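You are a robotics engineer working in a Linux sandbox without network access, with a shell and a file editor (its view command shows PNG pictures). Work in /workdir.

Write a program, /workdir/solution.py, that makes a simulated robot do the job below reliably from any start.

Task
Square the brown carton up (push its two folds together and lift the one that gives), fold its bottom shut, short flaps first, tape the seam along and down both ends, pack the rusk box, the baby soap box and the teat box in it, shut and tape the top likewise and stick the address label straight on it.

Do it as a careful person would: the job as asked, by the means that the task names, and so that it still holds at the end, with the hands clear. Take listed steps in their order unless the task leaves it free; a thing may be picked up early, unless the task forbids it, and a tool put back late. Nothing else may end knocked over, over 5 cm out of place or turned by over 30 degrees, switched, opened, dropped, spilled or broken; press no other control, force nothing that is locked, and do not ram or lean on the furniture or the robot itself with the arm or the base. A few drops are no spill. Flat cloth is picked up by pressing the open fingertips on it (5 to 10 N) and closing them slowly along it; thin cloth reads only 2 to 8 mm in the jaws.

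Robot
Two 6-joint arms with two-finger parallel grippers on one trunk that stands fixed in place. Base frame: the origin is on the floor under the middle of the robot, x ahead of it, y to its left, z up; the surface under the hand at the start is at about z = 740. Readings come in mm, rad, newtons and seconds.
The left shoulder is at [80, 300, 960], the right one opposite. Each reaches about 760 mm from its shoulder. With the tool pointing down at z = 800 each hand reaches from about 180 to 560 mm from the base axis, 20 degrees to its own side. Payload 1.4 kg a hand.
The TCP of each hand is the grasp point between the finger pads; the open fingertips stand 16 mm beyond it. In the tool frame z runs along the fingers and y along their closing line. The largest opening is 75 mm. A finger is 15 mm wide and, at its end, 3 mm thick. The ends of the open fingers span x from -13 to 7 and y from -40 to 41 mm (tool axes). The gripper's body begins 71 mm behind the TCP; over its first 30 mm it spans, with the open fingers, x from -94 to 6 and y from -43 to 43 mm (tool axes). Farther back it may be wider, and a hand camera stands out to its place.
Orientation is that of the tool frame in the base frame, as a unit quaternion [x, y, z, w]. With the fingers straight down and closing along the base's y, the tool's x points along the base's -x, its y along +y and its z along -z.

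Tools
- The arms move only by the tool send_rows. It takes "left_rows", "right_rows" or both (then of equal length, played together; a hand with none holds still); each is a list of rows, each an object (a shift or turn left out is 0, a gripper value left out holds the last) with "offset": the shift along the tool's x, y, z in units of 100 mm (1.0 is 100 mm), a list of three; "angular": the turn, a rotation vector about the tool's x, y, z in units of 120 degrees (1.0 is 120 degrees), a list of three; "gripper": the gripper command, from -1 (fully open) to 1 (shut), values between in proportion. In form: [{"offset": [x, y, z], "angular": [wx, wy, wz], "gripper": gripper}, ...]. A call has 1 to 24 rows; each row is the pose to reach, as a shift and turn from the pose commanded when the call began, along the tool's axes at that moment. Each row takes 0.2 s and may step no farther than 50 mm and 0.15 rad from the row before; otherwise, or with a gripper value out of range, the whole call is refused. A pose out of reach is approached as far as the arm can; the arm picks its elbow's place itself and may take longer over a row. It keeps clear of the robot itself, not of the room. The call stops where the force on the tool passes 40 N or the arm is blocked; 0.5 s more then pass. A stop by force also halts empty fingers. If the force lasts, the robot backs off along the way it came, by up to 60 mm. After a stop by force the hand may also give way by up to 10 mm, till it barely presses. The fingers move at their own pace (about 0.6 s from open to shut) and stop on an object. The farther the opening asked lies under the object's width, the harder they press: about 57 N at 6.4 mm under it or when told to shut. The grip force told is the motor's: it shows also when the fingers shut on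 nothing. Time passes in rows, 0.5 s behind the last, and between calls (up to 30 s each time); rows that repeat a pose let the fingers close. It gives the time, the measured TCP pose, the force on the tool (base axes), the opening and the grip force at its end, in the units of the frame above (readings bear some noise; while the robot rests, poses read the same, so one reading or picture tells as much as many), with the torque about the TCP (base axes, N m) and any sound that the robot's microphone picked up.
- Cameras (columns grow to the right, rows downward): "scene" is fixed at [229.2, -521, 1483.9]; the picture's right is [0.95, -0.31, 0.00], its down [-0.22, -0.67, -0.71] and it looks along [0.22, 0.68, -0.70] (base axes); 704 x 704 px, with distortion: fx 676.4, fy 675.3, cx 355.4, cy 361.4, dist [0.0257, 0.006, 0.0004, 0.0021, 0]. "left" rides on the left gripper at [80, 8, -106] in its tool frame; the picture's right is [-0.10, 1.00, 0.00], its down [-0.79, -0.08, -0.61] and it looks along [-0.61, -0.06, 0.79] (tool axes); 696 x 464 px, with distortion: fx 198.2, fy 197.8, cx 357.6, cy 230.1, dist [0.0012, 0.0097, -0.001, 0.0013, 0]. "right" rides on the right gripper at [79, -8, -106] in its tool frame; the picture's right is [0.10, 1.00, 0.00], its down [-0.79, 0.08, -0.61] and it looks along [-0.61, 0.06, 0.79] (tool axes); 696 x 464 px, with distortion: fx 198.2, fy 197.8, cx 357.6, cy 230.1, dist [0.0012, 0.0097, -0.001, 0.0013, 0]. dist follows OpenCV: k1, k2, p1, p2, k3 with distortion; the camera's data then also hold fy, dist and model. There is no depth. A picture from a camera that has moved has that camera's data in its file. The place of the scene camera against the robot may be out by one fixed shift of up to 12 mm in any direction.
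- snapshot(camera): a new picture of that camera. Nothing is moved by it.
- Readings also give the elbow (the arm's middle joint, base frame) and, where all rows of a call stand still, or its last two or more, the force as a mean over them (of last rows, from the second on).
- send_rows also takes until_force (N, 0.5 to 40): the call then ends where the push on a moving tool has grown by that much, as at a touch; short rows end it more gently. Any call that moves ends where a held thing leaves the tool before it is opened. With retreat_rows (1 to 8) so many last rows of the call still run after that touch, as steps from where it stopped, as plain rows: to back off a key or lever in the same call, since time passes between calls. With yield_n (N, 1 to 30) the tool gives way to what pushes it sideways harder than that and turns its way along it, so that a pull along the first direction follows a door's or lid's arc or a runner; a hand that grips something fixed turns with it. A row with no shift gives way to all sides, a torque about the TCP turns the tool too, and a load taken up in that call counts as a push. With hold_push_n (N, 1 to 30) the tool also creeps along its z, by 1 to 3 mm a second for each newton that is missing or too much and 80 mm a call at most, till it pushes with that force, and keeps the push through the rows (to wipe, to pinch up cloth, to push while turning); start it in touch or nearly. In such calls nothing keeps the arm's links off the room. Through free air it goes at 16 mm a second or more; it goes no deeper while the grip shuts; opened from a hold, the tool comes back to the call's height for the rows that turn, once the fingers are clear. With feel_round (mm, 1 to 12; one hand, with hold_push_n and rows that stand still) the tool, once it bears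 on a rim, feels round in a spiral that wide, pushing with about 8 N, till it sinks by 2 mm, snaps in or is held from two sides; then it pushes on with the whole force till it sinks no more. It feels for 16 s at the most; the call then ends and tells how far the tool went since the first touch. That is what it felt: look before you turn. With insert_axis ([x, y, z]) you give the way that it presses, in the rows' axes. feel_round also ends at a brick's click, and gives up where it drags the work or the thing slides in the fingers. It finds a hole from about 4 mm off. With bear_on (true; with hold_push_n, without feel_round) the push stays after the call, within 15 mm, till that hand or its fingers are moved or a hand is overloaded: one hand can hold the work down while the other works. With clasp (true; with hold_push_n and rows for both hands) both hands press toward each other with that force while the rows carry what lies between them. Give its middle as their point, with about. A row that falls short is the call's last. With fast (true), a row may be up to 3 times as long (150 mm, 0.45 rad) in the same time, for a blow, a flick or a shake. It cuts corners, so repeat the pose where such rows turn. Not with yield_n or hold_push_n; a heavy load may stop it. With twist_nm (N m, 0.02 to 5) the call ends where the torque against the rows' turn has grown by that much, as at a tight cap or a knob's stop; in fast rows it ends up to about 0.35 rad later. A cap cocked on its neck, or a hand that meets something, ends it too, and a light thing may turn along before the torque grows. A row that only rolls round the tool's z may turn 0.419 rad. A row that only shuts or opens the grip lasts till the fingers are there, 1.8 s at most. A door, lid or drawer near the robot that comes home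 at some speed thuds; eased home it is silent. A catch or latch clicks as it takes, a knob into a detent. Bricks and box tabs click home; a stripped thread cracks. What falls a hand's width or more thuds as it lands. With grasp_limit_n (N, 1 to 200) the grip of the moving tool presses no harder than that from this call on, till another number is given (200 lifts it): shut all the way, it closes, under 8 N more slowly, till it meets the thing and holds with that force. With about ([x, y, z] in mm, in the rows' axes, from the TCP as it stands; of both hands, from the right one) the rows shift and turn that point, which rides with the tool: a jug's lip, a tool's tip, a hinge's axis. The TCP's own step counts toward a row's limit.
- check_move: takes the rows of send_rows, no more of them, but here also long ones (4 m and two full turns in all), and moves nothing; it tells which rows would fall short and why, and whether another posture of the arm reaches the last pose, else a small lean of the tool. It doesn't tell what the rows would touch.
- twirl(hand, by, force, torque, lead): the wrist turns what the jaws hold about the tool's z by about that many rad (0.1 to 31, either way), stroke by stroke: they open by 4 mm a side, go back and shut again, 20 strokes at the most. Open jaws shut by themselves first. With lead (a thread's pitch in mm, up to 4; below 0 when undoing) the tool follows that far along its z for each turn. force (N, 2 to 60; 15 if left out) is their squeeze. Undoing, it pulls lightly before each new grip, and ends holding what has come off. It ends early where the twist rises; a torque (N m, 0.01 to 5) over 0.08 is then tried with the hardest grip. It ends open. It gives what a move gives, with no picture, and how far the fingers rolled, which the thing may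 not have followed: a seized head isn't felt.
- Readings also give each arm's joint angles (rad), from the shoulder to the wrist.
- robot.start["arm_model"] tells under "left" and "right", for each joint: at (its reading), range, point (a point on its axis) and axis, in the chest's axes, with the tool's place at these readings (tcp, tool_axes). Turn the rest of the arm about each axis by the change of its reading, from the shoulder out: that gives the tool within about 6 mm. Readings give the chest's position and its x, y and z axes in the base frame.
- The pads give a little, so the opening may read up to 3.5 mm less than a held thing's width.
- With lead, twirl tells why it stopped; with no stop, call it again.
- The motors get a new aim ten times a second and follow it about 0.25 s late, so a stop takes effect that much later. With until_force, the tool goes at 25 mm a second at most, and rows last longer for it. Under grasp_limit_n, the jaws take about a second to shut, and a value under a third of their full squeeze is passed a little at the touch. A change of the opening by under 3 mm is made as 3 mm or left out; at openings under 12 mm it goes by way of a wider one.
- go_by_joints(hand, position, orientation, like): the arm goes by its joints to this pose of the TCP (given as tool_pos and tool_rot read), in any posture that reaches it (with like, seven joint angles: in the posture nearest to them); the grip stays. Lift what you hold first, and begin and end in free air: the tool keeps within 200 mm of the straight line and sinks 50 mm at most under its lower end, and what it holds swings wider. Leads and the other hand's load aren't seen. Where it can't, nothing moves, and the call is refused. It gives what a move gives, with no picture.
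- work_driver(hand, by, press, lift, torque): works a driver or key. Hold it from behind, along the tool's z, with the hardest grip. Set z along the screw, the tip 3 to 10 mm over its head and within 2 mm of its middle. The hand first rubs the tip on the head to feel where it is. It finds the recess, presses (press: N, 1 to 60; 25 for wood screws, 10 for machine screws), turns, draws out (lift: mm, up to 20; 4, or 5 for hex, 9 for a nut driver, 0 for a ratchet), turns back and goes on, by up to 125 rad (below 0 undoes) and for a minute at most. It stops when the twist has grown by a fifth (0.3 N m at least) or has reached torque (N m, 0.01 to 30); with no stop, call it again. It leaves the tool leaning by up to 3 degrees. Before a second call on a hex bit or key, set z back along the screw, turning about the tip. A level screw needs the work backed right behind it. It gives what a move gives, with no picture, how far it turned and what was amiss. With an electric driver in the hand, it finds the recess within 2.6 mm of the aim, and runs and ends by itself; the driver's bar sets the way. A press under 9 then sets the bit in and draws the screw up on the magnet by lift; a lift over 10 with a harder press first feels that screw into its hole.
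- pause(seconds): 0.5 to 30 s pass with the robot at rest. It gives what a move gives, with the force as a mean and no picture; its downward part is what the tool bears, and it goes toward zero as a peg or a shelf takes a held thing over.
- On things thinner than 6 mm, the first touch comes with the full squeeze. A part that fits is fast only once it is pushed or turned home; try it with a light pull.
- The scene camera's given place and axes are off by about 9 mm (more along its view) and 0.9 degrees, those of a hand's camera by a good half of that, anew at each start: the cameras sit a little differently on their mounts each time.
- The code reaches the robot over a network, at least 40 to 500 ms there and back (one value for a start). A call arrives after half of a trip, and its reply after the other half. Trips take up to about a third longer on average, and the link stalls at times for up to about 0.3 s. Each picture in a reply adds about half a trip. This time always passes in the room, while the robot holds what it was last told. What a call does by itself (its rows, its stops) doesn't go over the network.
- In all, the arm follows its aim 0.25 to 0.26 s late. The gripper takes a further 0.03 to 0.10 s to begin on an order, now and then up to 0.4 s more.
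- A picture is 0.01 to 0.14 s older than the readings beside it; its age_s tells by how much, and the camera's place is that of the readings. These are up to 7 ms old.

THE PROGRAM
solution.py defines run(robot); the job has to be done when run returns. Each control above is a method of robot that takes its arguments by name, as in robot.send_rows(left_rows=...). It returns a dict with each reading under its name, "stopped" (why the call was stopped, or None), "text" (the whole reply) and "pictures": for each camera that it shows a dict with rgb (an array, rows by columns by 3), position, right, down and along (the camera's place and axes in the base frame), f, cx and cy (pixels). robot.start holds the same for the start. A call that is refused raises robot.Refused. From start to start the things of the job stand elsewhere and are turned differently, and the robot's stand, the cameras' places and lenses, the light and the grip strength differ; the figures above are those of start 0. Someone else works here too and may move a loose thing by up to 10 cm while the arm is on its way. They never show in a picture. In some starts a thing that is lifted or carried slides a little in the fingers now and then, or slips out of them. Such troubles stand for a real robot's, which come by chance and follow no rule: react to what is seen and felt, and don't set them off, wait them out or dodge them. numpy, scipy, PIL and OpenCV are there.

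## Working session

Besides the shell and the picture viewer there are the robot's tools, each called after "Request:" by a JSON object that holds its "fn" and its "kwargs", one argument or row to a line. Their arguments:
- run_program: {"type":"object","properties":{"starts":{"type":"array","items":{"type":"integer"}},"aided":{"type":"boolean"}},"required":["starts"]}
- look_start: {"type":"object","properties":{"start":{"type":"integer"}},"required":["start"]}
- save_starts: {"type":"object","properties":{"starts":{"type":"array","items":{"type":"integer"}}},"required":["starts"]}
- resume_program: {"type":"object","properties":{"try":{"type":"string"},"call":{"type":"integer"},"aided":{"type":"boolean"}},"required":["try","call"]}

Start 0 reads:
t: 0.0
left_tool_pos: [252.2, 305.1, 956.2]
left_tool_rot: [0.002, 1.0, 0.002, 0.0]
left_contact_force: [-0.5, 1.6, 0.1]
left_wrist_torque: [-0.05, -0.04, 0.02]
left_width: 74.9
left_grip_force: 0.1
left_joint angles: [-0.017, -0.133, 0.0, 2.044, 1.23, 1.574, -0.021]
left_elbow: [45.1, 299.9, 1222.1]
right_tool_pos: [271.8, 34.9, 956.9]
right_tool_rot: [-0.003, 1.0, 0.001, 0.003]
right_contact_force: [-1.1, -0.5, -1.2]
right_wrist_torque: [-0.03, -0.03, 0.01]
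right_width: 74.9
right_grip_force: 0.0
right_joint angles: [0.92, 0.599, 0.0, 1.134, 1.403, 1.576, 0.915]
right_elbow: [161.9, -166.0, 1178.1]
chest position: [-0.0, -0.0, 959.9]
chest axes: [[1.0, 0.0, 0.0], [0.0, 1.0, 0.0], [0.0, 0.0, 1.0]]
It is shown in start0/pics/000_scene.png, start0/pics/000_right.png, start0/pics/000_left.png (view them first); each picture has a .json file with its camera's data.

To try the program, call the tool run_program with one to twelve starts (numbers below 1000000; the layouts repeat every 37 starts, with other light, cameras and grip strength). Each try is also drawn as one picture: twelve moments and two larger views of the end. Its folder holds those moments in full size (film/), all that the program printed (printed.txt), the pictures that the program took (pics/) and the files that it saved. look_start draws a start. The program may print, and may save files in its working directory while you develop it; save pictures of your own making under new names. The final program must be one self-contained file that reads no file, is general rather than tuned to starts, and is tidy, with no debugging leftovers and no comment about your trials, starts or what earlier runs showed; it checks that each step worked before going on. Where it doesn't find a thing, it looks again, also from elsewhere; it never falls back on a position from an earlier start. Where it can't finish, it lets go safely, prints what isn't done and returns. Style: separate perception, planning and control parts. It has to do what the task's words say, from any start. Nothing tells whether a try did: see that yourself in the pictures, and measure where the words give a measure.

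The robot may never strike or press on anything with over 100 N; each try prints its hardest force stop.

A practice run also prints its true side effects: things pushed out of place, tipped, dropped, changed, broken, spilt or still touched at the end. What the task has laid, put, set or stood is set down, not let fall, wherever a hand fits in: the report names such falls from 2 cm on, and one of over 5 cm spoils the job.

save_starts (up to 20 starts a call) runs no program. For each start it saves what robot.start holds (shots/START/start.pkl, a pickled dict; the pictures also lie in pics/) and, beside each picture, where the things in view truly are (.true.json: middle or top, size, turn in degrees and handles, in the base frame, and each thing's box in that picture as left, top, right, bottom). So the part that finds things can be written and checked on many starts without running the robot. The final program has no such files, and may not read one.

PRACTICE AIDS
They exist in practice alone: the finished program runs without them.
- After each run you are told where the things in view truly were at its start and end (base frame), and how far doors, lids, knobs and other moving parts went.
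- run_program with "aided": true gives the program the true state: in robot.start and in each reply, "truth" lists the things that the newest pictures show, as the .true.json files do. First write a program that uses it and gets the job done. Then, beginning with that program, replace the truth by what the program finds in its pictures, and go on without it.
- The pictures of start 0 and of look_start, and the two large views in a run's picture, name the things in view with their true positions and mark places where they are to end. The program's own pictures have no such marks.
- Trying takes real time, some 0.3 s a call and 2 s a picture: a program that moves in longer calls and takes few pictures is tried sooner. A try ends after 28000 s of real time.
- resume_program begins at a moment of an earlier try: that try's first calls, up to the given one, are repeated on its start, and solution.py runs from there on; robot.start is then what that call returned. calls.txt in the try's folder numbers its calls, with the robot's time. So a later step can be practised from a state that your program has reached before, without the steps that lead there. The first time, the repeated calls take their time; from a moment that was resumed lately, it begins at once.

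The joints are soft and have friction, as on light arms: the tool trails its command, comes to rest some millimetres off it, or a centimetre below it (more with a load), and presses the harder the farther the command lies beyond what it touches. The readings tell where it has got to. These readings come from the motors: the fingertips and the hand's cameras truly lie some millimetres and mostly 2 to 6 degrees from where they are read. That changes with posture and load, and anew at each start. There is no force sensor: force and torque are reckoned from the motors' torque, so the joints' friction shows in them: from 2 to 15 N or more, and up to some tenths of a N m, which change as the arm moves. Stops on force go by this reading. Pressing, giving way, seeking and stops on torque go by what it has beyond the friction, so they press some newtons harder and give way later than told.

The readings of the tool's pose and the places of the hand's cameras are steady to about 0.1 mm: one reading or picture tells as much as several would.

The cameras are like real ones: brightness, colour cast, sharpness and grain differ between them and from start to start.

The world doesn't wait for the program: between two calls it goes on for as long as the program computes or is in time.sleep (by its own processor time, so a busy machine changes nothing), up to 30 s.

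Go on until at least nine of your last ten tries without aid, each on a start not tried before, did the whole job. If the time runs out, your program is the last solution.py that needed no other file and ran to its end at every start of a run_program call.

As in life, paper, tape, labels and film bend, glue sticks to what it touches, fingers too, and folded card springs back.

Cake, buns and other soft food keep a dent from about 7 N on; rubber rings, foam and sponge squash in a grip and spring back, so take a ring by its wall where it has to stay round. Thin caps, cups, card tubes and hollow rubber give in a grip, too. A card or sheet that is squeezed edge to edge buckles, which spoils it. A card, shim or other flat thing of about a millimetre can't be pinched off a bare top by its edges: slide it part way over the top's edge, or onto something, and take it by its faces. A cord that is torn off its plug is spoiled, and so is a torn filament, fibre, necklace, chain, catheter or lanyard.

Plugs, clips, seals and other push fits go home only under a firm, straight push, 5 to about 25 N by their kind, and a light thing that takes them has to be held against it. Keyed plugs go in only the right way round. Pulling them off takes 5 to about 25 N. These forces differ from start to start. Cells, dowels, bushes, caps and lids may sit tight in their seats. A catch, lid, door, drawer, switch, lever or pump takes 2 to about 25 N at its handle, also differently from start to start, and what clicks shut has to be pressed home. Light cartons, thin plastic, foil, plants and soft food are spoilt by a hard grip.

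```bash
cd /workdir; ls -laR . | head -50; cat start0/pics/*.json; nproc; free -g; python3 -V; pip list 2>/dev/null | head -50
```

```text
.:
total 16
drwxr-xr-x  4 agent agent 4096 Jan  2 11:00 .
drwxr-xr-x 22 root  root  4096 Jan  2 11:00 ..
drwxr-xr-x  2 agent agent 4096 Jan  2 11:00 pics
drwxr-xr-x  3 agent agent 4096 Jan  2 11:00 start0

./pics:
total 8
drwxr-xr-x 2 agent agent 4096 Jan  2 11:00 .
drwxr-xr-x 4 agent agent 4096 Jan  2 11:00 ..

./start0:
total 12
drwxr-xr-x 3 agent agent 4096 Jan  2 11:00 .
drwxr-xr-x 4 agent agent 4096 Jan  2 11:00 ..
drwxr-xr-x 2 agent agent 4096 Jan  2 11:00 pics

./start0/pics:
total 1484
drwxr-xr-x 2 agent agent   4096 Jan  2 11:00 .
drwxr-xr-x 3 agent agent   4096 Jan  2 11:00 ..
-rw-r--r-- 1 agent agent    273 Jan  1  1970 000_left.json
-rw-r--r-- 1 agent agent 388800 Jan  1  1970 000_left.png
-rw-r--r-- 1 agent agent    273 Jan  1  1970 000_right.json
-rw-r--r-- 1 agent agent 383667 Jan  1  1970 000_right.png
-rw-r--r-- 1 agent agent    272 Jan  1  1970 000_scene.json
-rw-r--r-- 1 agent agent 721805 Jan  1  1970 000_scene.png
{"position": [173.2, 312.4, 1062.6], "right": [0.1012, 0.9949, 0.0037], "down": [0.7858, -0.0822, 0.613], "along": [0.6101, -0.0591, -0.7901], "f": 198.2, "cx": 357.6, "cy": 230.1, "fy": 197.8, "dist": [0.0012, 0.0097, -0.001, 0.0013, 0], "model": "radial", "age_s": 0.021}{"position": [191.9, 25.5, 1063.2], "right": [-0.1019, 0.9947, -0.0003], "down": [0.7818, 0.0803, 0.6183], "along": [0.6152, 0.0627, -0.7859], "f": 198.2, "cx": 357.6, "cy": 230.1, "fy": 197.8, "dist": [0.0012, 0.0097, -0.001, 0.0013, 0], "model": "radial", "age_s": 0.039}{"position": [229.2, -521.0, 1483.9], "right": [0.9522, -0.3056, 0.0], "down": [-0.2151, -0.6703, -0.7103], "along": [0.217, 0.6763, -0.7039], "f": 676.4, "cx": 355.4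, "cy": 361.4, "fy": 675.3, "dist": [0.0257, 0.006, 0.0004, 0.0021, 0], "model": "radial", "age_s": 0.029}2
               total        used        free      shared  buff/cache   available
Mem:               3           0           3           0           0           3
Swap:              0           0           0
Python 3.13.15
```

View /workdir/start0/pics/000_scene.png

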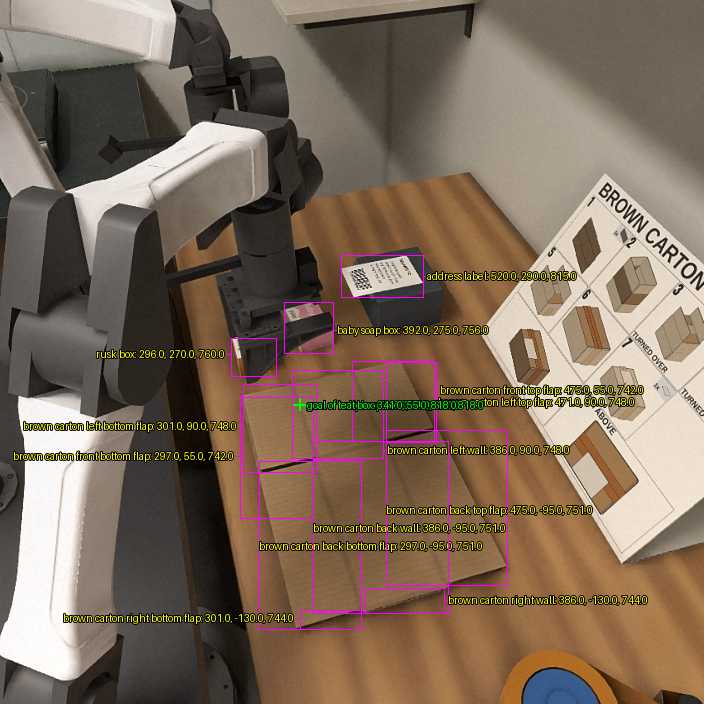

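View /workdir/start0/pics/000_right.png

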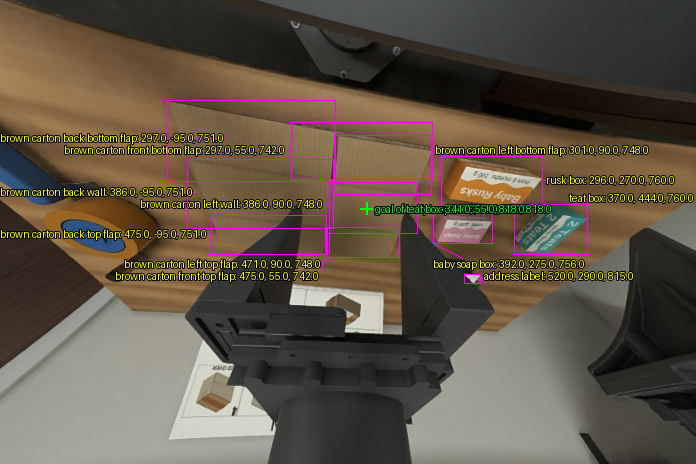

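View /workdir/start0/pics/000_left.png

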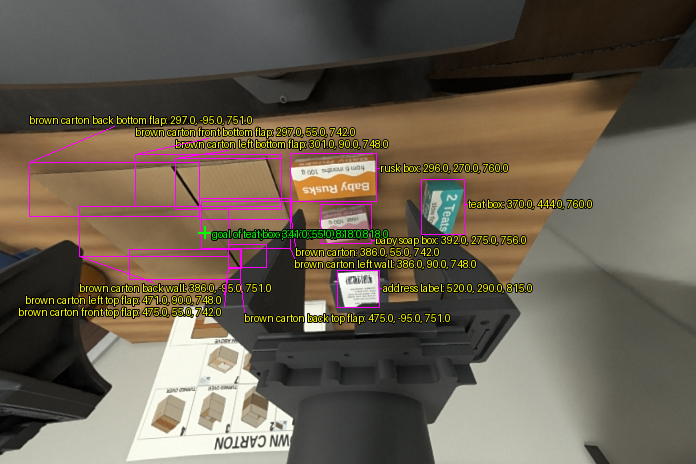

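Request:
{"fn": "save_starts", "kwargs": {
  "starts": [0,1,2,3,4,5,6,7,8,9,10,11,12,13,14,15,16,17,18,19]
}}

```text
shots/0: start.pkl, pics/000_scene.true.json, pics/000_right.true.json, pics/000_left.true.json
shots/1: start.pkl, pics/000_scene.true.json, pics/000_right.true.json, pics/000_left.true.json
shots/2: start.pkl, pics/000_scene.true.json, pics/000_right.true.json, pics/000_left.true.json
shots/3: start.pkl, pics/000_scene.true.json, pics/000_right.true.json, pics/000_left.true.json
shots/4: start.pkl, pics/000_scene.true.json, pics/000_right.true.json, pics/000_left.true.json
shots/5: start.pkl, pics/000_scene.true.json, pics/000_right.true.json, pics/000_left.true.json
shots/6: start.pkl, pics/000_scene.true.json, pics/000_right.true.json, pics/000_left.true.json
shots/7: start.pkl, pics/000_scene.true.json, pics/000_right.true.json, pics/000_left.true.json
shots/8: start.pkl, pics/000_scene.true.json, pics/000_right.true.json, pics/000_left.true.json
shots/9: start.pkl, pics/000_scene.true.json, pics/000_right.true.json, pics/000_left.true.json
shots/10: start.pkl, pics/000_scene.true.json, pics/000_right.true.json, pics/000_left.true.json
shots/11: start.pkl, pics/000_scene.true.json, pics/000_right.true.json, pics/000_left.true.json
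shots/12: start.pkl, pics/000_scene.true.json, pics/000_right.true.json, pics/000_left.true.json
shots/13: start.pkl, pics/000_scene.true.json, pics/000_right.true.json, pics/000_left.true.json
shots/14: start.pkl, pics/000_scene.true.json, pics/000_right.true.json, pics/000_left.true.json
shots/15: start.pkl, pics/000_scene.true.json, pics/000_right.true.json, pics/000_left.true.json
shots/16: start.pkl, pics/000_scene.true.json, pics/000_right.true.json, pics/000_left.true.json
shots/17: start.pkl, pics/000_scene.true.json, pics/000_right.true.json, pics/000_left.true.json
shots/18: start.pkl, pics/000_scene.true.json, pics/000_right.true.json, pics/000_left.true.json
shots/19: start.pkl, pics/000_scene.true.json, pics/000_right.true.json, pics/000_left.true.json
```

```bash
cd /workdir; ls -R shots | head -30; cat shots/0/pics/*scene.true.json; python3 -c "
import numpy, scipy, cv2, PIL; print(numpy.__version__, scipy.__version__, cv2.__version__, PIL.__version__)"; python3 -c "import matplotlib"; python3 -c "import mujoco"; which gcc g++ cc
```

```text
shots:
0
1
10
11
12
13
14
15
16
17
18
19
2
3
4
5
6
7
8
9

shots/0:
pics
start.pkl

shots/0/pics:
000_left.json
000_left.png
000_left.true.json
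{"time_s": 0.0, "things": [{"name": "brown carton", "centre": [386.0, 55.0, 742.0], "size": [220.0, 101.0, 4.0], "yaw": -90.0, "tilt": 0, "foot_top_z": [740.0, 743.0]}, {"name": "rusk box", "centre": [296.0, 270.0, 760.0], "size": [125.0, 55.0, 40.0], "yaw": -90.0, "tilt": 0, "foot_top_z": [740.0, 780.0], "box": [231, 338, 276, 376]}, {"name": "brown carton inside", "top": [341.0, 55.0, 818.0], "size": [208.0, 138.0], "yaw": -90.0}, {"name": "baby soap box", "centre": [392.0, 275.0, 756.0], "size": [85.0, 55.0, 32.0], "yaw": -84.0, "tilt": 0, "foot_top_z": [740.0, 772.0], "box": [284, 302, 333, 353]}, {"name": "teat box", "centre": [370.0, 444.0, 760.0], "size": [90.0, 48.0, 40.0], "yaw": -2.0, "tilt": 0, "foot_top_z": [740.0, 780.0]}, {"name": "address label", "centre": [520.0, 290.0, 815.0], "size": [76.0, 114.0, 0.0], "yaw": -90.0, "tilt": 0, "foot_top_z": [814.0, 816.0], "box": [341, 255, 423, 297]}, {"name": "brown carton left bottom flap", "centre": [301.0, 90.0, 748.0], "handles": [[271.0, 66.0, 749.0]], "moves": "turns", "axis": [0.0, -1.0, 0.03], "pivot": [339.0, 90.0, 748.0], "now": 0.0, "shut_open": [90.0, 0.0], "box": [243, 384, 316, 472]}, {"name": "brown carton front bottom flap", "centre": [297.0, 55.0, 742.0], "handles": [[267.0, 91.0, 742.0]], "moves": "turns", "axis": [0.0, 1.0, 0.0], "pivot": [335.0, 55.0, 742.0], "now": 0.0, "shut_open": [90.0, 0.0], "box": [240, 397, 313, 518]}, {"name": "brown carton left wall", "centre": [386.0, 90.0, 748.0], "moves": "turns", "axis": [-1.0, 0.0, 0.0], "pivot": [386.0, 15.0, 749.0], "now": 2.0, "shut_open": [90.0, 0.0], "box": [292, 370, 383, 458]}, {"name": "brown carton back bottom flap", "centre": [297.0, -95.0, 751.0], "handles": [[267.0, -131.0, 751.0]], "moves": "turns", "axis": [0.0, -1.0, 0.0], "pivot": [335.0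, -95.0, 751.0], "now": 0.0, "shut_open": [90.0, 0.0], "box": [259, 461, 361, 629]}, {"name": "brown carton back wall", "centre": [386.0, -95.0, 751.0], "moves": "turns", "axis": [-1.0, 0.0, 0.0], "pivot": [386.0, -205.0, 749.0], "now": 178.0, "shut_open": [90.0, 0.0], "box": [313, 441, 448, 613]}, {"name": "brown carton right bottom flap", "centre": [301.0, -130.0, 744.0], "handles": [[271.0, -106.0, 744.0]], "moves": "turns", "axis": [0.0, 1.0, -0.03], "pivot": [339.0, -130.0, 744.0], "now": -0.0, "shut_open": [90.0, 0.0], "box": [300, 610, 361, 629]}, {"name": "brown carton left top flap", "centre": [471.0, 90.0, 748.0], "handles": [[501.0, 90.0, 748.0]], "moves": "turns", "axis": [0.0, 1.0, -0.03], "pivot": [433.0, 90.0, 748.0], "now": 0.0, "shut_open": [90.0, 0.0], "box": [352, 361, 434, 441]}, {"name": "brown carton right wall", "centre": [386.0, -130.0, 744.0], "moves": "turns", "axis": [-1.0, 0.0, 0.0], "pivot": [386.0, -55.0, 743.0], "now": 2.0, "shut_open": [90.0, 0.0], "box": [365, 588, 444, 613]}, {"name": "brown carton front top flap", "centre": [475.0, 55.0, 742.0], "handles": [[505.0, 55.0, 742.0]], "moves": "turns", "axis": [0.0, -1.0, 0.0], "pivot": [437.0, 55.0, 742.0], "now": 0.0, "shut_open": [90.0, 0.0], "box": [386, 362, 436, 442]}, {"name": "brown carton back top flap", "centre": [475.0, -95.0, 751.0], "handles": [[505.0, -95.0, 751.0]], "moves": "turns", "axis": [0.0, 1.0, 0.0], "pivot": [437.0, -95.0, 751.0], "now": 0.0, "shut_open": [90.0, 0.0], "box": [386, 430, 507, 585]}]}2.3.5 1.16.1 4.12.0 12.3.0Traceback (most recent call last):
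  File "<string>", line 1, in <module>
    import matplotlib
ModuleNotFoundError: No module named 'matplotlib'
which: no gcc in (/usr/local/sbin:/usr/local/bin:/usr/sbin:/usr/bin:/sbin:/bin)
which: no g++ in (/usr/local/sbin:/usr/local/bin:/usr/sbin:/usr/bin:/sbin:/bin)
which: no cc in (/usr/local/sbin:/usr/local/bin:/usr/sbin:/usr/bin:/sbin:/bin)
```

```bash
cd /workdir; python3 -c "
import pickle, json
s=pickle.load(open('shots/0/start.pkl','rb'))
for k,v in s.items():
    if k=='pictures':
        for c,p in v.items(): print(c,{kk:(vv if kk!='rgb' else vv.shape) for kk,vv in p.items()})
    else: print(k, repr(v))
"
python3 - <<'E'
import json
for i in range(20):
    T={}
    for c in ['scene','left','right']:
        for t in json.load(open(f'/workdir/shots/{i}/pics/000_{c}.true.json'))['things']:
            T[t['name']]=t
    print('---',i)
    for n,t in T.items():
        if 'flap' in n or 'wall' in n: 
            if 'left wall' in n: print('  ',n,t['centre'],t['now'])
            continue
        print('  ',n,t.get('centre',t.get('top')),t['size'],t['yaw'])
E
```

```text
stopped None
text 't: 0.0\nleft_tool_pos: [252.2, 305.1, 956.2]\nleft_tool_rot: [0.002, 1.0, 0.002, 0.0]\nleft_contact_force: [-0.5, 1.6, 0.1]\nleft_wrist_torque: [-0.05, -0.04, 0.02]\nleft_width: 74.9\nleft_grip_force: 0.1\nleft_joint angles: [-0.017, -0.133, 0.0, 2.044, 1.23, 1.574, -0.021]\nleft_elbow: [45.1, 299.9, 1222.1]\nright_tool_pos: [271.8, 34.9, 956.9]\nright_tool_rot: [-0.003, 1.0, 0.001, 0.003]\nright_contact_force: [-1.1, -0.5, -1.2]\nright_wrist_torque: [-0.03, -0.03, 0.01]\nright_width: 74.9\nright_grip_force: 0.0\nright_joint angles: [0.92, 0.599, 0.0, 1.134, 1.403, 1.576, 0.915]\nright_elbow: [161.9, -166.0, 1178.1]\nchest position: [-0.0, -0.0, 959.9]\nchest axes: [[1.0, 0.0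, 0.0], [0.0, 1.0, 0.0], [0.0, 0.0, 1.0]]'
t 0.0
left_tool_pos [252.2, 305.1, 956.2]
left_tool_rot [0.002, 1.0, 0.002, 0.0]
left_contact_force [-0.5, 1.6, 0.1]
left_wrist_torque [-0.05, -0.04, 0.02]
left_width 74.9
left_grip_force 0.1
left_joint angles [-0.017, -0.133, 0.0, 2.044, 1.23, 1.574, -0.021]
left_elbow [45.1, 299.9, 1222.1]
right_tool_pos [271.8, 34.9, 956.9]
right_tool_rot [-0.003, 1.0, 0.001, 0.003]
right_contact_force [-1.1, -0.5, -1.2]
right_wrist_torque [-0.03, -0.03, 0.01]
right_width 74.9
right_grip_force 0.0
right_joint angles [0.92, 0.599, 0.0, 1.134, 1.403, 1.576, 0.915]
right_elbow [161.9, -166.0, 1178.1]
chest position [-0.0, -0.0, 959.9]
chest axes [[1.0, 0.0, 0.0], [0.0, 1.0, 0.0], [0.0, 0.0, 1.0]]
scene {'position': array([ 229.2, -521. , 1483.9]), 'right': array([ 0.9522, -0.3056,  0.    ]), 'down': array([-0.2151, -0.6703, -0.7103]), 'along': array([ 0.217 ,  0.6763, -0.7039]), 'f': 676.4, 'cx': 355.4, 'cy': 361.4, 'fy': 675.3, 'dist': array([0.0257, 0.006 , 0.0004, 0.0021, 0.    ]), 'model': 'radial', 'age_s': 0.029, 'rgb': (704, 704, 3)}
right {'position': array([ 191.9,   25.5, 1063.2]), 'right': array([-1.019e-01,  9.947e-01, -3.000e-04]), 'down': array([0.7818, 0.0803, 0.6183]), 'along': array([ 0.6152,  0.0627, -0.7859]), 'f': 198.2, 'cx': 357.6, 'cy': 230.1, 'fy': 197.8, 'dist': array([ 0.0012,  0.0097, -0.001 ,  0.0013,  0.    ]), 'model': 'radial', 'age_s': 0.039, 'rgb': (464, 696, 3)}
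left {'position': array([ 173.2,  312.4, 1062.6]), 'right': array([0.1012, 0.9949, 0.0037]), 'down': array([ 0.7858, -0.0822,  0.613 ]), 'along': array([ 0.6101, -0.0591, -0.7901]), 'f': 198.2, 'cx': 357.6, 'cy': 230.1, 'fy': 197.8, 'dist': array([ 0.0012,  0.0097, -0.001 ,  0.0013,  0.    ]), 'model': 'radial', 'age_s': 0.021, 'rgb': (464, 696, 3)}
arm_model {'left': {'at': [-0.01798, -0.13247, 0.0, 2.04378, 1.23028, 1.57464, -0.02129], 'range': [[-2.58309, 3.01942], [-1.53589, 2.05949], [0.0, 0.0], [0.03491, 3.05433], [-1.53589, 1.53589], [0.03491, 3.10669], [-2.05949, 2.05949]], 'point': [[60.0, 300.0, -40.9], [80.0, 300.3, 0.0], [80.0, 300.3, 0.0], [45.1, 299.7, 261.7], [296.0, 304.2, 236.5], [335.6, 304.9, 162.5], [296.1, 304.4, 127.2]], 'axis': [[0.0, 0.0, -1.0], [-0.018, 0.9998, 0.0], [0.0, 0.0, 0.0], [-0.018, 0.9998, 0.0], [-0.018, 0.9998, 0.0], [0.9998, 0.018, 0.0001], [-0.0001, -0.0039, 1.0]], 'slides': [False, False, False, False, False, False, False], 'tcp': [252.1, 305.0, -3.8], 'tool_axes': [[-1.0, 0.0034, 0.0], [0.0034, 1.0, 0.0039], [0.0001, 0.0039, -1.0]]}, 'right': {'at': [0.92031, 0.59917, 0.0, 1.13411, 1.40377, 1.57533, 0.91543], 'range': [[-2.58309, 3.01942], [-1.53589, 2.05949], [0.0, 0.0], [0.03491, 3.05433], [-1.53589, 1.53589], [0.03491, 3.10669], [-2.05949, 2.05949]], 'point': [[60.0, -300.0, -40.9], [72.1, -284.1, 0.0], [72.1, -284.1, 0.0], [162.2, -165.6, 218.0], [314.5, 34.5, 237.6], [338.7, 66.2, 163.8], [315.0, 34.8, 128.3]], 'axis': [[0.0, 0.0, 1.0], [-0.7958, 0.6055, 0.0], [0.0, 0.0, 0.0], [-0.7958, 0.6055, 0.0], [-0.7958, 0.6055, 0.0], [-0.6055, -0.7958, -0.0046], [0.0064, 0.0009, -1.0]], 'slides': [False, False, False, False, False, False, False], 'tcp': [271.8, 34.7, -3.0], 'tool_axes': [[-1.0, -0.0049, -0.0064], [-0.0049, 1.0, 0.0009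], [0.0064, 0.0009, -1.0]]}}
--- 0
   brown carton [386.0, 55.0, 742.0] [220.0, 101.0, 4.0] -90.0
   rusk box [296.0, 270.0, 760.0] [125.0, 55.0, 40.0] -90.0
   brown carton inside [341.0, 55.0, 818.0] [208.0, 138.0] -90.0
   baby soap box [392.0, 275.0, 756.0] [85.0, 55.0, 32.0] -84.0
   teat box [370.0, 444.0, 760.0] [90.0, 48.0, 40.0] -2.0
   address label [520.0, 290.0, 815.0] [76.0, 114.0, 0.0] -90.0
   brown carton left wall [386.0, 90.0, 748.0] 2.0
--- 1
   brown carton [312.0, -163.0, 742.0] [220.0, 101.0, 4.0] -135.0
   rusk box [385.0, 76.0, 760.0] [125.0, 55.0, 40.0] -127.0
   brown carton inside [280.0, -132.0, 818.0] [208.0, 138.0] -135.0
   baby soap box [467.0, -15.0, 756.0] [85.0, 55.0, 32.0] -135.0
   teat box [554.0, 120.0, 760.0] [90.0, 48.0, 40.0] -138.0
   address label [573.0, -92.0, 815.0] [76.0, 114.0, 0.0] -135.0
   brown carton left wall [337.0, -139.0, 748.0] 2.0
   carton leaflet [518.0, -472.0, 873.0] [420.0, 193.0, 265.0] -134.0
   label feeder [591.0, -110.0, 777.0] [120.0, 118.0, 75.0] -135.0
--- 2
   brown carton [386.0, 5.0, 742.0] [220.0, 101.0, 4.0] -90.0
   rusk box [288.0, 222.0, 760.0] [125.0, 55.0, 40.0] -92.0
   brown carton inside [341.0, 5.0, 818.0] [208.0, 138.0] -90.0
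   baby soap box [392.0, 223.0, 756.0] [85.0, 55.0, 32.0] -88.0
   teat box [366.0, 400.0, 760.0] [90.0, 48.0, 40.0] 41.0
   address label [520.0, 240.0, 815.0] [76.0, 114.0, 0.0] -90.0
   brown carton left wall [386.0, 40.0, 748.0] 2.0
--- 3
   brown carton [430.0, -79.0, 742.0] [220.0, 101.0, 4.0] -91.0
   rusk box [347.0, 172.0, 760.0] [125.0, 55.0, 40.0] -90.0
   brown carton inside [385.0, -78.0, 818.0] [208.0, 138.0] -91.0
   baby soap box [446.0, 173.0, 756.0] [85.0, 55.0, 32.0] -89.0
   teat box [410.0, 361.0, 760.0] [90.0, 48.0, 40.0] 100.0
   address label [570.0, 190.0, 815.0] [76.0, 114.0, 0.0] -90.0
   brown carton left wall [430.0, -44.0, 748.0] 2.0
   label feeder [596.0, 190.0, 777.0] [120.0, 118.0, 75.0] -90.0
--- 4
   brown carton [486.0, -45.0, 742.0] [220.0, 101.0, 4.0] -90.0
   rusk box [373.0, 177.0, 760.0] [125.0, 55.0, 40.0] -80.0
   brown carton inside [441.0, -45.0, 818.0] [208.0, 138.0] -90.0
   baby soap box [491.0, 170.0, 756.0] [85.0, 55.0, 32.0] -90.0
   teat box [460.0, 292.0, 760.0] [90.0, 48.0, 40.0] -79.0
   address label [620.0, 190.0, 815.0] [76.0, 114.0, 0.0] -90.0
   brown carton left wall [486.0, -10.0, 748.0] 2.0
--- 5
   rusk box [393.0, 224.0, 760.0] [125.0, 55.0, 40.0] -94.0
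   brown carton inside [441.0, 5.0, 818.0] [208.0, 138.0] -90.0
   baby soap box [494.0, 225.0, 756.0] [85.0, 55.0, 32.0] -89.0
   teat box [442.0, 340.0, 760.0] [90.0, 48.0, 40.0] -170.0
   address label [620.0, 240.0, 815.0] [76.0, 114.0, 0.0] -90.0
   brown carton left wall [486.0, 40.0, 748.0] 2.0
   label feeder [646.0, 240.0, 777.0] [120.0, 118.0, 75.0] -90.0
--- 6
   brown carton [386.0, -45.0, 742.0] [220.0, 101.0, 4.0] -90.0
   rusk box [286.0, 178.0, 760.0] [125.0, 55.0, 40.0] -86.0
   brown carton inside [341.0, -45.0, 818.0] [208.0, 138.0] -90.0
   baby soap box [391.0, 177.0, 756.0] [85.0, 55.0, 32.0] -88.0
   teat box [388.0, 361.0, 760.0] [90.0, 48.0, 40.0] -171.0
   address label [520.0, 190.0, 815.0] [76.0, 114.0, 0.0] -90.0
   brown carton left wall [386.0, -10.0, 748.0] 2.0
   label feeder [546.0, 190.0, 777.0] [120.0, 118.0, 75.0] -90.0
--- 7
   brown carton [486.0, 5.0, 742.0] [220.0, 101.0, 4.0] -90.0
   rusk box [385.0, 225.0, 760.0] [125.0, 55.0, 40.0] -92.0
   brown carton inside [441.0, 5.0, 818.0] [208.0, 138.0] -90.0
   baby soap box [491.0, 220.0, 756.0] [85.0, 55.0, 32.0] -90.0
   teat box [460.0, 378.0, 760.0] [90.0, 48.0, 40.0] 172.0
   address label [620.0, 240.0, 815.0] [76.0, 114.0, 0.0] -90.0
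   brown carton left wall [486.0, 40.0, 748.0] 2.0
--- 8
   rusk box [376.0, 222.0, 760.0] [125.0, 55.0, 40.0] -92.0
   brown carton inside [441.0, 5.0, 818.0] [208.0, 138.0] -90.0
   baby soap box [491.0, 220.0, 756.0] [85.0, 55.0, 32.0] -90.0
   teat box [463.0, 399.0, 760.0] [90.0, 48.0, 40.0] -86.0
   address label [620.0, 240.0, 815.0] [76.0, 114.0, 0.0] -90.0
   brown carton left wall [486.0, 40.0, 748.0] 2.0
--- 9
   brown carton [483.0, -65.0, 742.0] [220.0, 101.0, 4.0] -89.0
   rusk box [389.0, 172.0, 760.0] [125.0, 55.0, 40.0] -94.0
   brown carton inside [439.0, -66.0, 818.0] [208.0, 138.0] -89.0
   baby soap box [491.0, 170.0, 756.0] [85.0, 55.0, 32.0] -90.0
   teat box [481.0, 345.0, 760.0] [90.0, 48.0, 40.0] 137.0
   address label [620.0, 190.0, 815.0] [76.0, 114.0, 0.0] -90.0
   brown carton left wall [483.0, -30.0, 748.0] 2.0
   label feeder [646.0, 190.0, 777.0] [120.0, 118.0, 75.0] -90.0
--- 10
   brown carton [481.0, -77.0, 742.0] [220.0, 101.0, 4.0] -88.0
   rusk box [391.0, 176.0, 760.0] [125.0, 55.0, 40.0] -92.0
   brown carton inside [437.0, -78.0, 818.0] [208.0, 138.0] -88.0
   baby soap box [491.0, 170.0, 756.0] [85.0, 55.0, 32.0] -90.0
   teat box [443.0, 323.0, 760.0] [90.0, 48.0, 40.0] 154.0
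   address label [620.0, 190.0, 815.0] [76.0, 114.0, 0.0] -90.0Traceback (most recent call last):
  File "<stdin>", line 12, in <module>
KeyError: 'size'
```

```bash
cd /workdir; python3 - <<'E'
from PIL import Image
ims=[Image.open(f'shots/{i}/pics/000_scene.png') for i in range(12)]
print([im.size for im in ims])
W=Image.new('RGB',(4*500,3*500))
for i,im in enumerate(ims): W.paste(im.resize((500,500)),((i%4)*500,(i//4)*500))
W.save('m.png')
E
```

```text
[(704, 704), (704, 704), (704, 704), (704, 704), (704, 704), (704, 704), (704, 704), (704, 704), (704, 704), (704, 704), (704, 704), (704, 704)]
```

View /workdir/m.png

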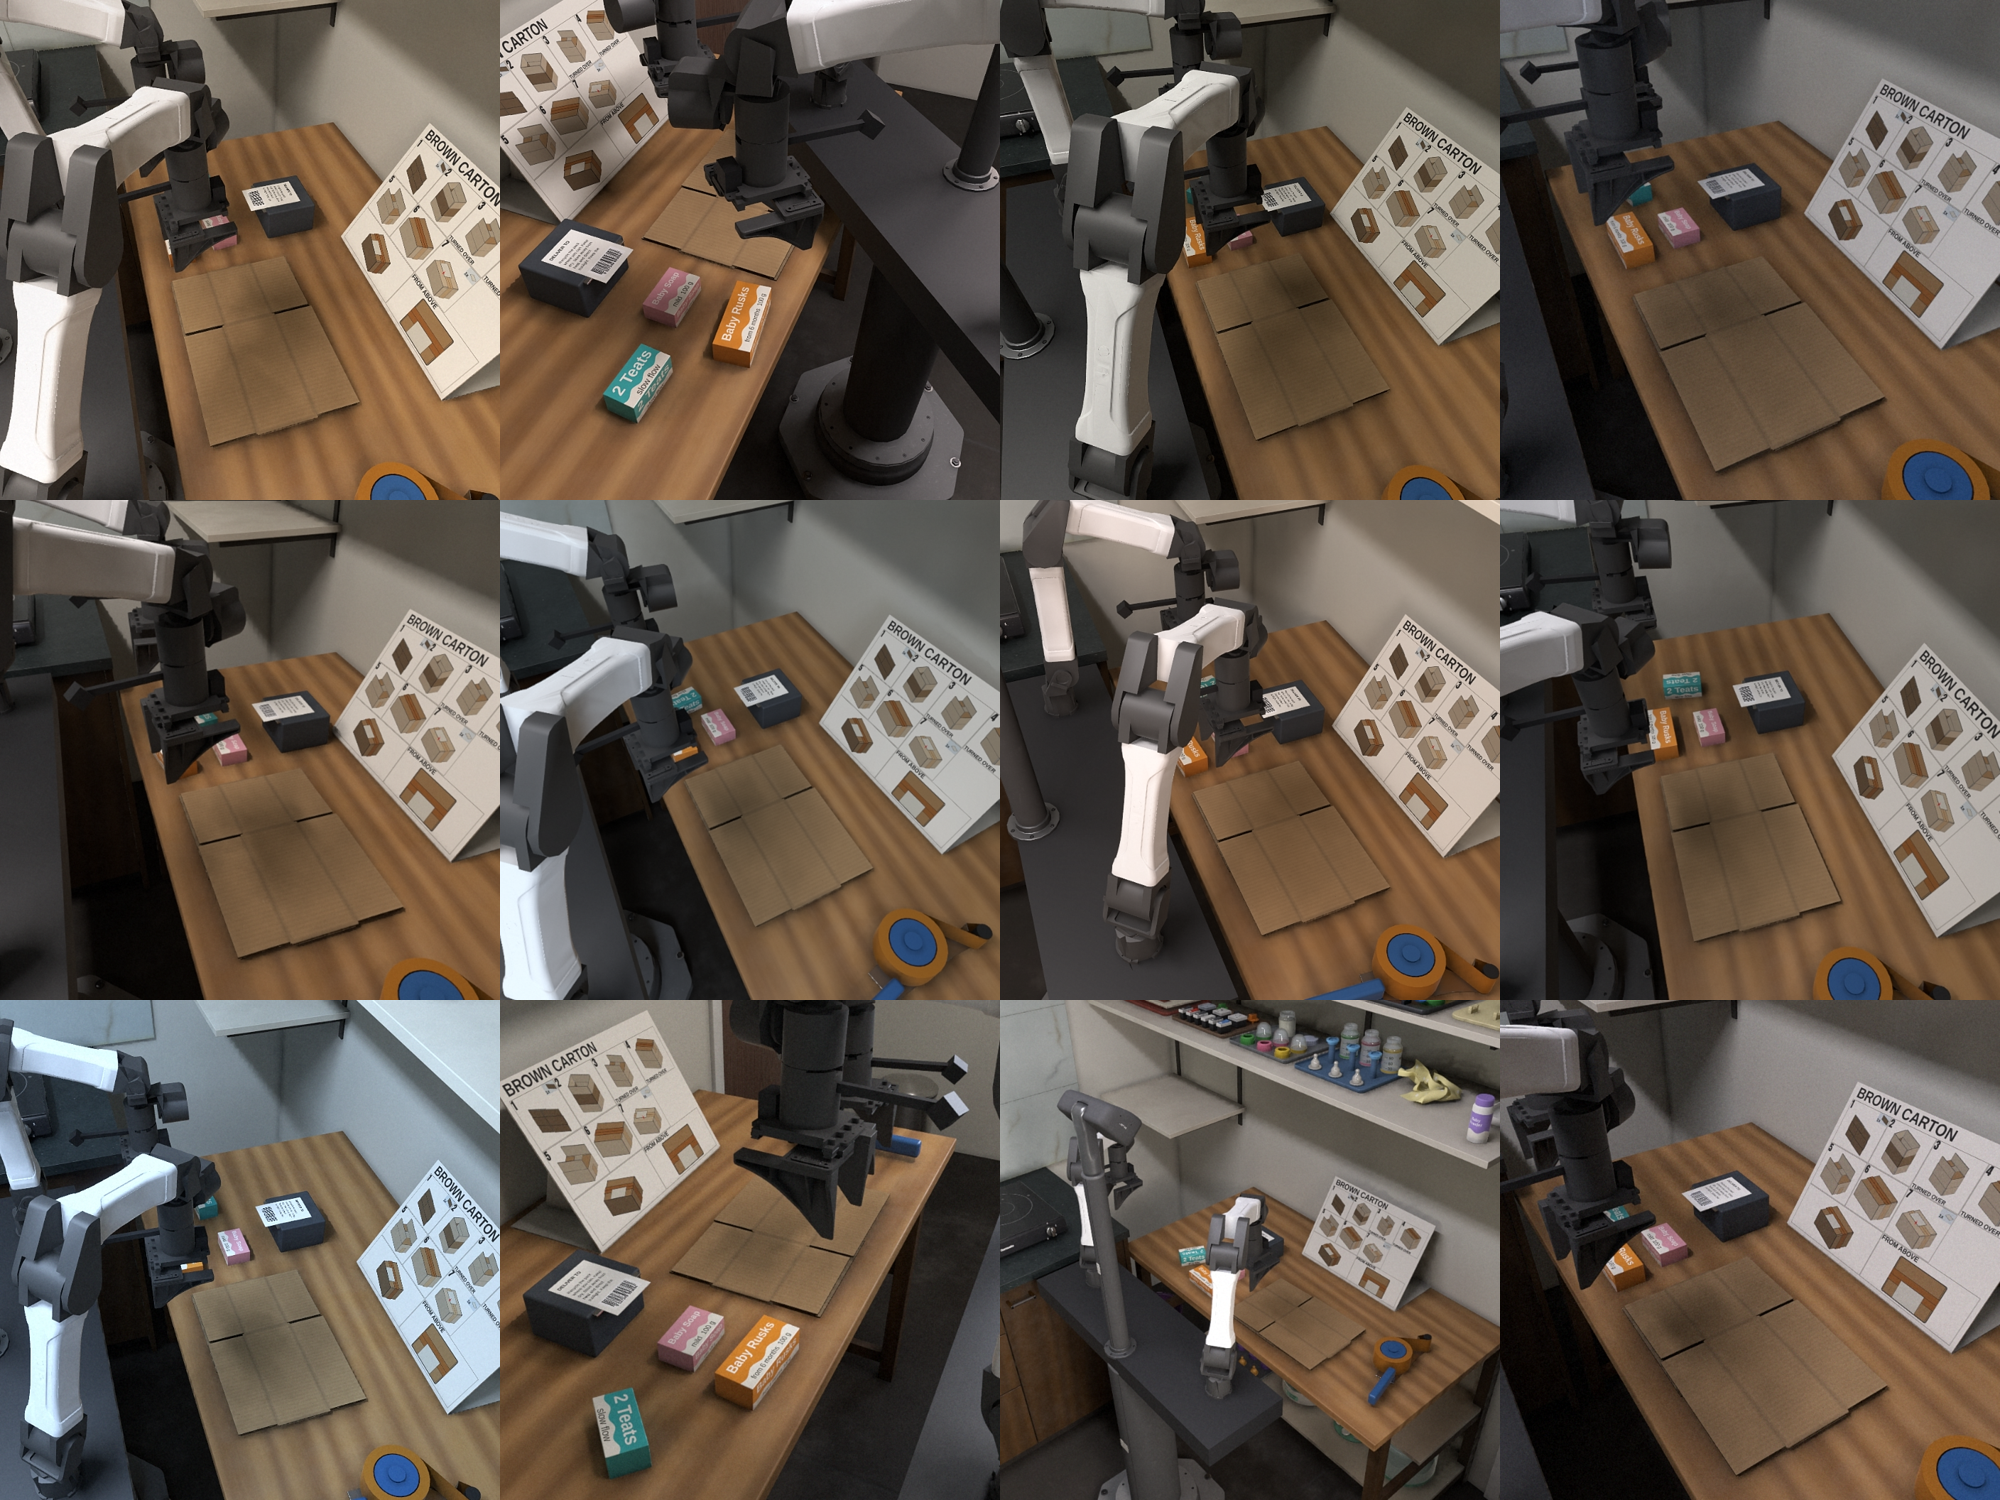

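Request:
{"fn": "save_starts", "kwargs": {
  "starts": [20,21,22,23,24,25,26,27,28,29,30,31,32,33,34,35,36]
}}

```text
shots/20: start.pkl, pics/000_scene.true.json, pics/000_right.true.json, pics/000_left.true.json
shots/21: start.pkl, pics/000_scene.true.json, pics/000_right.true.json, pics/000_left.true.json
shots/22: start.pkl, pics/000_scene.true.json, pics/000_right.true.json, pics/000_left.true.json
shots/23: start.pkl, pics/000_scene.true.json, pics/000_right.true.json, pics/000_left.true.json
shots/24: start.pkl, pics/000_scene.true.json, pics/000_right.true.json, pics/000_left.true.json
shots/25: start.pkl, pics/000_scene.true.json, pics/000_right.true.json, pics/000_left.true.json
shots/26: start.pkl, pics/000_scene.true.json, pics/000_right.true.json, pics/000_left.true.json
shots/27: start.pkl, pics/000_scene.true.json, pics/000_right.true.json, pics/000_left.true.json
shots/28: start.pkl, pics/000_scene.true.json, pics/000_right.true.json, pics/000_left.true.json
shots/29: start.pkl, pics/000_scene.true.json, pics/000_right.true.json, pics/000_left.true.json
shots/30: start.pkl, pics/000_scene.true.json, pics/000_right.true.json, pics/000_left.true.json
shots/31: start.pkl, pics/000_scene.true.json, pics/000_right.true.json, pics/000_left.true.json
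shots/32: start.pkl, pics/000_scene.true.json, pics/000_right.true.json, pics/000_left.true.json
shots/33: start.pkl, pics/000_scene.true.json, pics/000_right.true.json, pics/000_left.true.json
shots/34: start.pkl, pics/000_scene.true.json, pics/000_right.true.json, pics/000_left.true.json
shots/35: start.pkl, pics/000_scene.true.json, pics/000_right.true.json, pics/000_left.true.json
shots/36: start.pkl, pics/000_scene.true.json, pics/000_right.true.json, pics/000_left.true.json
```

```bash
cd /workdir; python3 - <<'E'
import json, pickle
names={}
for i in range(37):
    T={}
    for c in ['scene','left','right']:
        for t in json.load(open(f'/workdir/shots/{i}/pics/000_{c}.true.json'))['things']:
            T[t['name']]=t
            names.setdefault(t['name'],(i,t))
    s=pickle.load(open(f'shots/{i}/start.pkl','rb'))
    def g(n):
        t=T.get(n)
        if not t: return '-'
        c=t.get('centre',t.get('top'))
        return f"({c[0]:.0f},{c[1]:.0f},{t.get('yaw',0):.0f})"
    print(i,'in',g('brown carton inside'),'rusk',g('rusk box'),'soap',g('baby soap box'),'teat',g('teat box'),'lab',g('address label'),'gun',g('tape gun'),'cam',s['pictures']['scene']['position'].round().tolist(), [round(x) for x in s['left_tool_pos']],[round(x) for x in s['right_tool_pos']])
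for n,(i,t) in names.items():
    if 'brown' not in n: print(i,t)
E
```

```text
0 in (341,55,-90) rusk (296,270,-90) soap (392,275,-84) teat (370,444,-2) lab (520,290,-90) gun - cam [229.0, -521.0, 1484.0] [252, 305, 956] [272, 35, 957]
1 in (280,-132,-135) rusk (385,76,-127) soap (467,-15,-135) teat (554,120,-138) lab (573,-92,-135) gun - cam [579.0, 586.0, 1453.0] [322, 89, 957] [326, -222, 957]
2 in (341,5,-90) rusk (288,222,-92) soap (392,223,-88) teat (366,400,41) lab (520,240,-90) gun - cam [143.0, -508.0, 1476.0] [282, 277, 1008] [272, 9, 977]
3 in (385,-78,-91) rusk (347,172,-90) soap (446,173,-89) teat (410,361,100) lab (570,190,-90) gun - cam [165.0, -666.0, 1367.0] [336, 205, 957] [264, -68, 1003]
4 in (441,-45,-90) rusk (373,177,-80) soap (491,170,-90) teat (460,292,-79) lab (620,190,-90) gun - cam [253.0, -664.0, 1358.0] [334, 213, 956] [317, -108, 957]
5 in (441,5,-90) rusk (393,224,-94) soap (494,225,-89) teat (442,340,-170) lab (620,240,-90) gun - cam [235.0, -494.0, 1544.0] [307, 248, 957] [274, -20, 957]
6 in (341,-45,-90) rusk (286,178,-86) soap (391,177,-88) teat (388,361,-171) lab (520,190,-90) gun - cam [14.0, -804.0, 1700.0] [301, 257, 956] [273, -30, 957]
7 in (441,5,-90) rusk (385,225,-92) soap (491,220,-90) teat (460,378,172) lab (620,240,-90) gun - cam [360.0, -582.0, 1551.0] [314, 241, 1007] [272, -36, 957]
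8 in (441,5,-90) rusk (376,222,-92) soap (491,220,-90) teat (463,399,-86) lab (620,240,-90) gun - cam [208.0, -808.0, 1775.0] [283, 278, 957] [269, -50, 980]
9 in (439,-66,-89) rusk (389,172,-94) soap (491,170,-90) teat (481,345,137) lab (620,190,-90) gun - cam [112.0, 727.0, 1389.0] [292, 165, 1020] [326, -75, 957]
10 in (437,-78,-88) rusk (391,176,-92) soap (491,170,-90) teat (443,323,154) lab (620,190,-90) gun - cam [-670.0, -1268.0, 2178.0] [235, 489, 998] [322, -94, 957]
11 in (441,-45,-90) rusk (396,170,-90) soap (491,170,-90) teat (442,297,-95) lab (620,190,-90) gun - cam [167.0, -616.0, 1402.0] [314, 238, 956] [270, -39, 957]
12 in (441,-45,-90) rusk (385,177,-87) soap (491,170,-90) teat (448,355,-18) lab (620,190,-90) gun - cam [196.0, -731.0, 1856.0] [342, 270, 957] [318, -98, 957]
13 in (441,-45,-90) rusk (385,176,-86) soap (487,170,-90) teat (455,320,-109) lab (620,190,-90) gun - cam [399.0, -675.0, 1509.0] [339, 202, 957] [268, -57, 957]
14 in (341,-45,-90) rusk (296,170,-90) soap (391,170,-90) teat (365,344,-52) lab (520,190,-90) gun - cam [90.0, -698.0, 1903.0] [308, 246, 999] [267, -60, 981]
15 in (280,-132,-135) rusk (395,68,-137) soap (467,-15,-135) teat (565,126,120) lab (573,-92,-135) gun - cam [632.0, 931.0, 1517.0] [325, 74, 957] [329, -217, 957]
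16 in (391,5,-90) rusk (318,225,-104) soap (441,220,-90) teat (392,394,-53) lab (570,240,-90) gun - cam [226.0, -541.0, 1475.0] [301, 255, 1018] [274, 1, 957]
17 in (390,-53,-90) rusk (329,179,-83) soap (441,170,-90) teat (441,357,-100) lab (570,190,-90) gun - cam [233.0, -575.0, 1531.0] [318, 235, 957] [327, -74, 957]
18 in (280,-132,-135) rusk (396,64,-121) soap (467,-15,-135) teat (553,100,162) lab (573,-92,-135) gun - cam [517.0, 932.0, 2244.0] [284, 425, 954] [297, -151, 977]
19 in (433,-12,-89) rusk (396,220,-90) soap (491,220,-90) teat (463,378,-105) lab (620,240,-90) gun - cam [181.0, -586.0, 1382.0] [292, 268, 988] [269, -50, 956]
20 in (441,-45,-90) rusk (396,170,-90) soap (491,170,-90) teat (499,350,35) lab (620,190,-90) gun - cam [358.0, -514.0, 1544.0] [339, 204, 956] [270, -42, 989]
21 in (441,-45,-90) rusk (374,173,-95) soap (491,170,-90) teat (464,339,-71) lab (620,190,-90) gun - cam [189.0, -921.0, 1623.0] [289, 167, 1021] [267, -55, 957]
22 in (441,-45,-90) rusk (387,178,-95) soap (491,170,-90) teat (495,357,-76) lab (620,190,-90) gun - cam [19.0, -998.0, 2053.0] [374, 211, 957] [322, -91, 957]
23 in (441,-45,-90) rusk (382,170,-89) soap (492,173,-91) teat (471,360,-108) lab (620,190,-90) gun - cam [338.0, -495.0, 1590.0] [335, 211, 957] [267, -62, 1001]
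24 in (391,-45,-90) rusk (346,174,-87) soap (441,170,-90) teat (403,348,-85) lab (570,190,-90) gun - cam [118.0, -658.0, 1354.0] [317, 234, 957] [324, -84, 957]
25 in (341,5,-90) rusk (269,226,-96) soap (391,220,-90) teat (370,405,-102) lab (520,240,-90) gun - cam [245.0, -693.0, 1378.0] [274, 286, 956] [271, -36, 957]
26 in (441,-45,-90) rusk (391,170,-90) soap (491,170,-90) teat (449,298,-108) lab (620,190,-90) gun - cam [234.0, -441.0, 1621.0] [318, 235, 1007] [270, -36, 957]
27 in (441,-45,-90) rusk (382,170,-90) soap (491,179,-90) teat (446,339,-96) lab (620,190,-90) gun - cam [128.0, -585.0, 1457.0] [366, 280, 956] [270, -43, 957]
28 in (391,-45,-90) rusk (321,170,-88) soap (444,179,-94) teat (416,344,62) lab (570,190,-90) gun - cam [35.0, -891.0, 1622.0] [377, 284, 957] [322, -94, 957]
29 in (391,-45,-90) rusk (338,173,-96) soap (441,170,-90) teat (430,308,-126) lab (570,190,-90) gun - cam [278.0, -697.0, 1373.0] [319, 232, 957] [322, -84, 957]
30 in (339,-52,-89) rusk (262,172,-82) soap (391,170,-90) teat (399,297,49) lab (520,190,-90) gun - cam [277.0, 744.0, 1325.0] [327, 221, 977] [269, -53, 957]
31 in (441,-45,-90) rusk (380,176,-93) soap (495,173,-86) teat (456,312,61) lab (620,190,-90) gun - cam [128.0, 819.0, 1884.0] [229, 493, 978] [326, -76, 957]
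32 in (441,-45,-90) rusk (396,170,-90) soap (497,170,-88) teat (448,301,-85) lab (620,190,-90) gun - cam [21.0, -537.0, 1909.0] [321, 232, 956] [321, -91, 957]
33 in (351,-203,-135) rusk (457,-5,-136) soap (542,-82,-143) teat (628,58,-152) lab (643,-163,-135) gun - cam [430.0, 639.0, 1484.0] [297, 400, 985] [325, -222, 997]
34 in (441,5,-90) rusk (376,226,-96) soap (491,220,-90) teat (441,380,-68) lab (620,240,-90) gun - cam [77.0, -824.0, 1602.0] [340, 280, 957] [272, -19, 957]
35 in (341,5,-90) rusk (287,225,-79) soap (391,220,-90) teat (354,395,25) lab (520,240,-90) gun - cam [199.0, -563.0, 1516.0] [309, 245, 992] [273, -14, 980]
36 in (391,-45,-90) rusk (336,177,-81) soap (437,176,-89) teat (393,327,46) lab (570,190,-90) gun - cam [205.0, -522.0, 1634.0] [301, 255, 1015] [268, -61, 987]
0 {'name': 'rusk box', 'centre': [296.0, 270.0, 760.0], 'size': [125.0, 55.0, 40.0], 'yaw': -90.0, 'tilt': 0, 'foot_top_z': [740.0, 780.0], 'box': [231, 338, 276, 376]}
0 {'name': 'baby soap box', 'centre': [392.0, 275.0, 756.0], 'size': [85.0, 55.0, 32.0], 'yaw': -84.0, 'tilt': 0, 'foot_top_z': [740.0, 772.0], 'box': [284, 302, 333, 353]}
0 {'name': 'teat box', 'centre': [370.0, 444.0, 760.0], 'size': [90.0, 48.0, 40.0], 'yaw': -2.0, 'tilt': 0, 'foot_top_z': [740.0, 780.0]}
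0 {'name': 'address label', 'centre': [520.0, 290.0, 815.0], 'size': [76.0, 114.0, 0.0], 'yaw': -90.0, 'tilt': 0, 'foot_top_z': [814.0, 816.0], 'box': [341, 255, 423, 297]}
1 {'name': 'carton leaflet', 'centre': [518.0, -472.0, 873.0], 'size': [420.0, 193.0, 265.0], 'yaw': -134.0, 'tilt': 0, 'foot_top_z': [740.0, 1005.0], 'box': [-10, -4, 237, 319]}
1 {'name': 'label feeder', 'centre': [591.0, -110.0, 777.0], 'size': [120.0, 118.0, 75.0], 'yaw': -135.0, 'tilt': 0, 'foot_top_z': [740.0, 815.0], 'box': [25, 308, 181, 447]}
10 {'name': 'cooktop dial', 'centre': [70.0, 609.0, 887.0], 'handles': [[70.0, 610.0, 887.0]], 'moves': 'turns', 'axis': [0.0, -0.98, 0.22], 'pivot': [70.0, 619.0, 884.0], 'now': 210.0, 'shut_open': [210.0, 0.0], 'box': [63, 318, 79, 333]}
31 {'name': 'electric cooktop', 'centre': [-10.0, 785.0, 882.0], 'size': [290.0, 340.0, 65.0], 'yaw': 0.0, 'tilt': 0, 'foot_top_z': [850.0, 915.0]}
```

```bash
cd /workdir; python3 - <<'E'
from PIL import Image
ims=[Image.open(f'shots/{i}/pics/000_scene.png') for i in [6,14,22,18,31,33]]
W=Image.new('RGB',(3*704,2*704))
for i,im in enumerate(ims): W.paste(im,((i%3)*704,(i//3)*704))
W.save('m.png')
im=Image.open('shots/9/pics/000_scene.png').crop((0,0,330,370)).resize((1320,1480),Image.LANCZOS); im.save('m2.png')
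E
```

```text
(no output)
```

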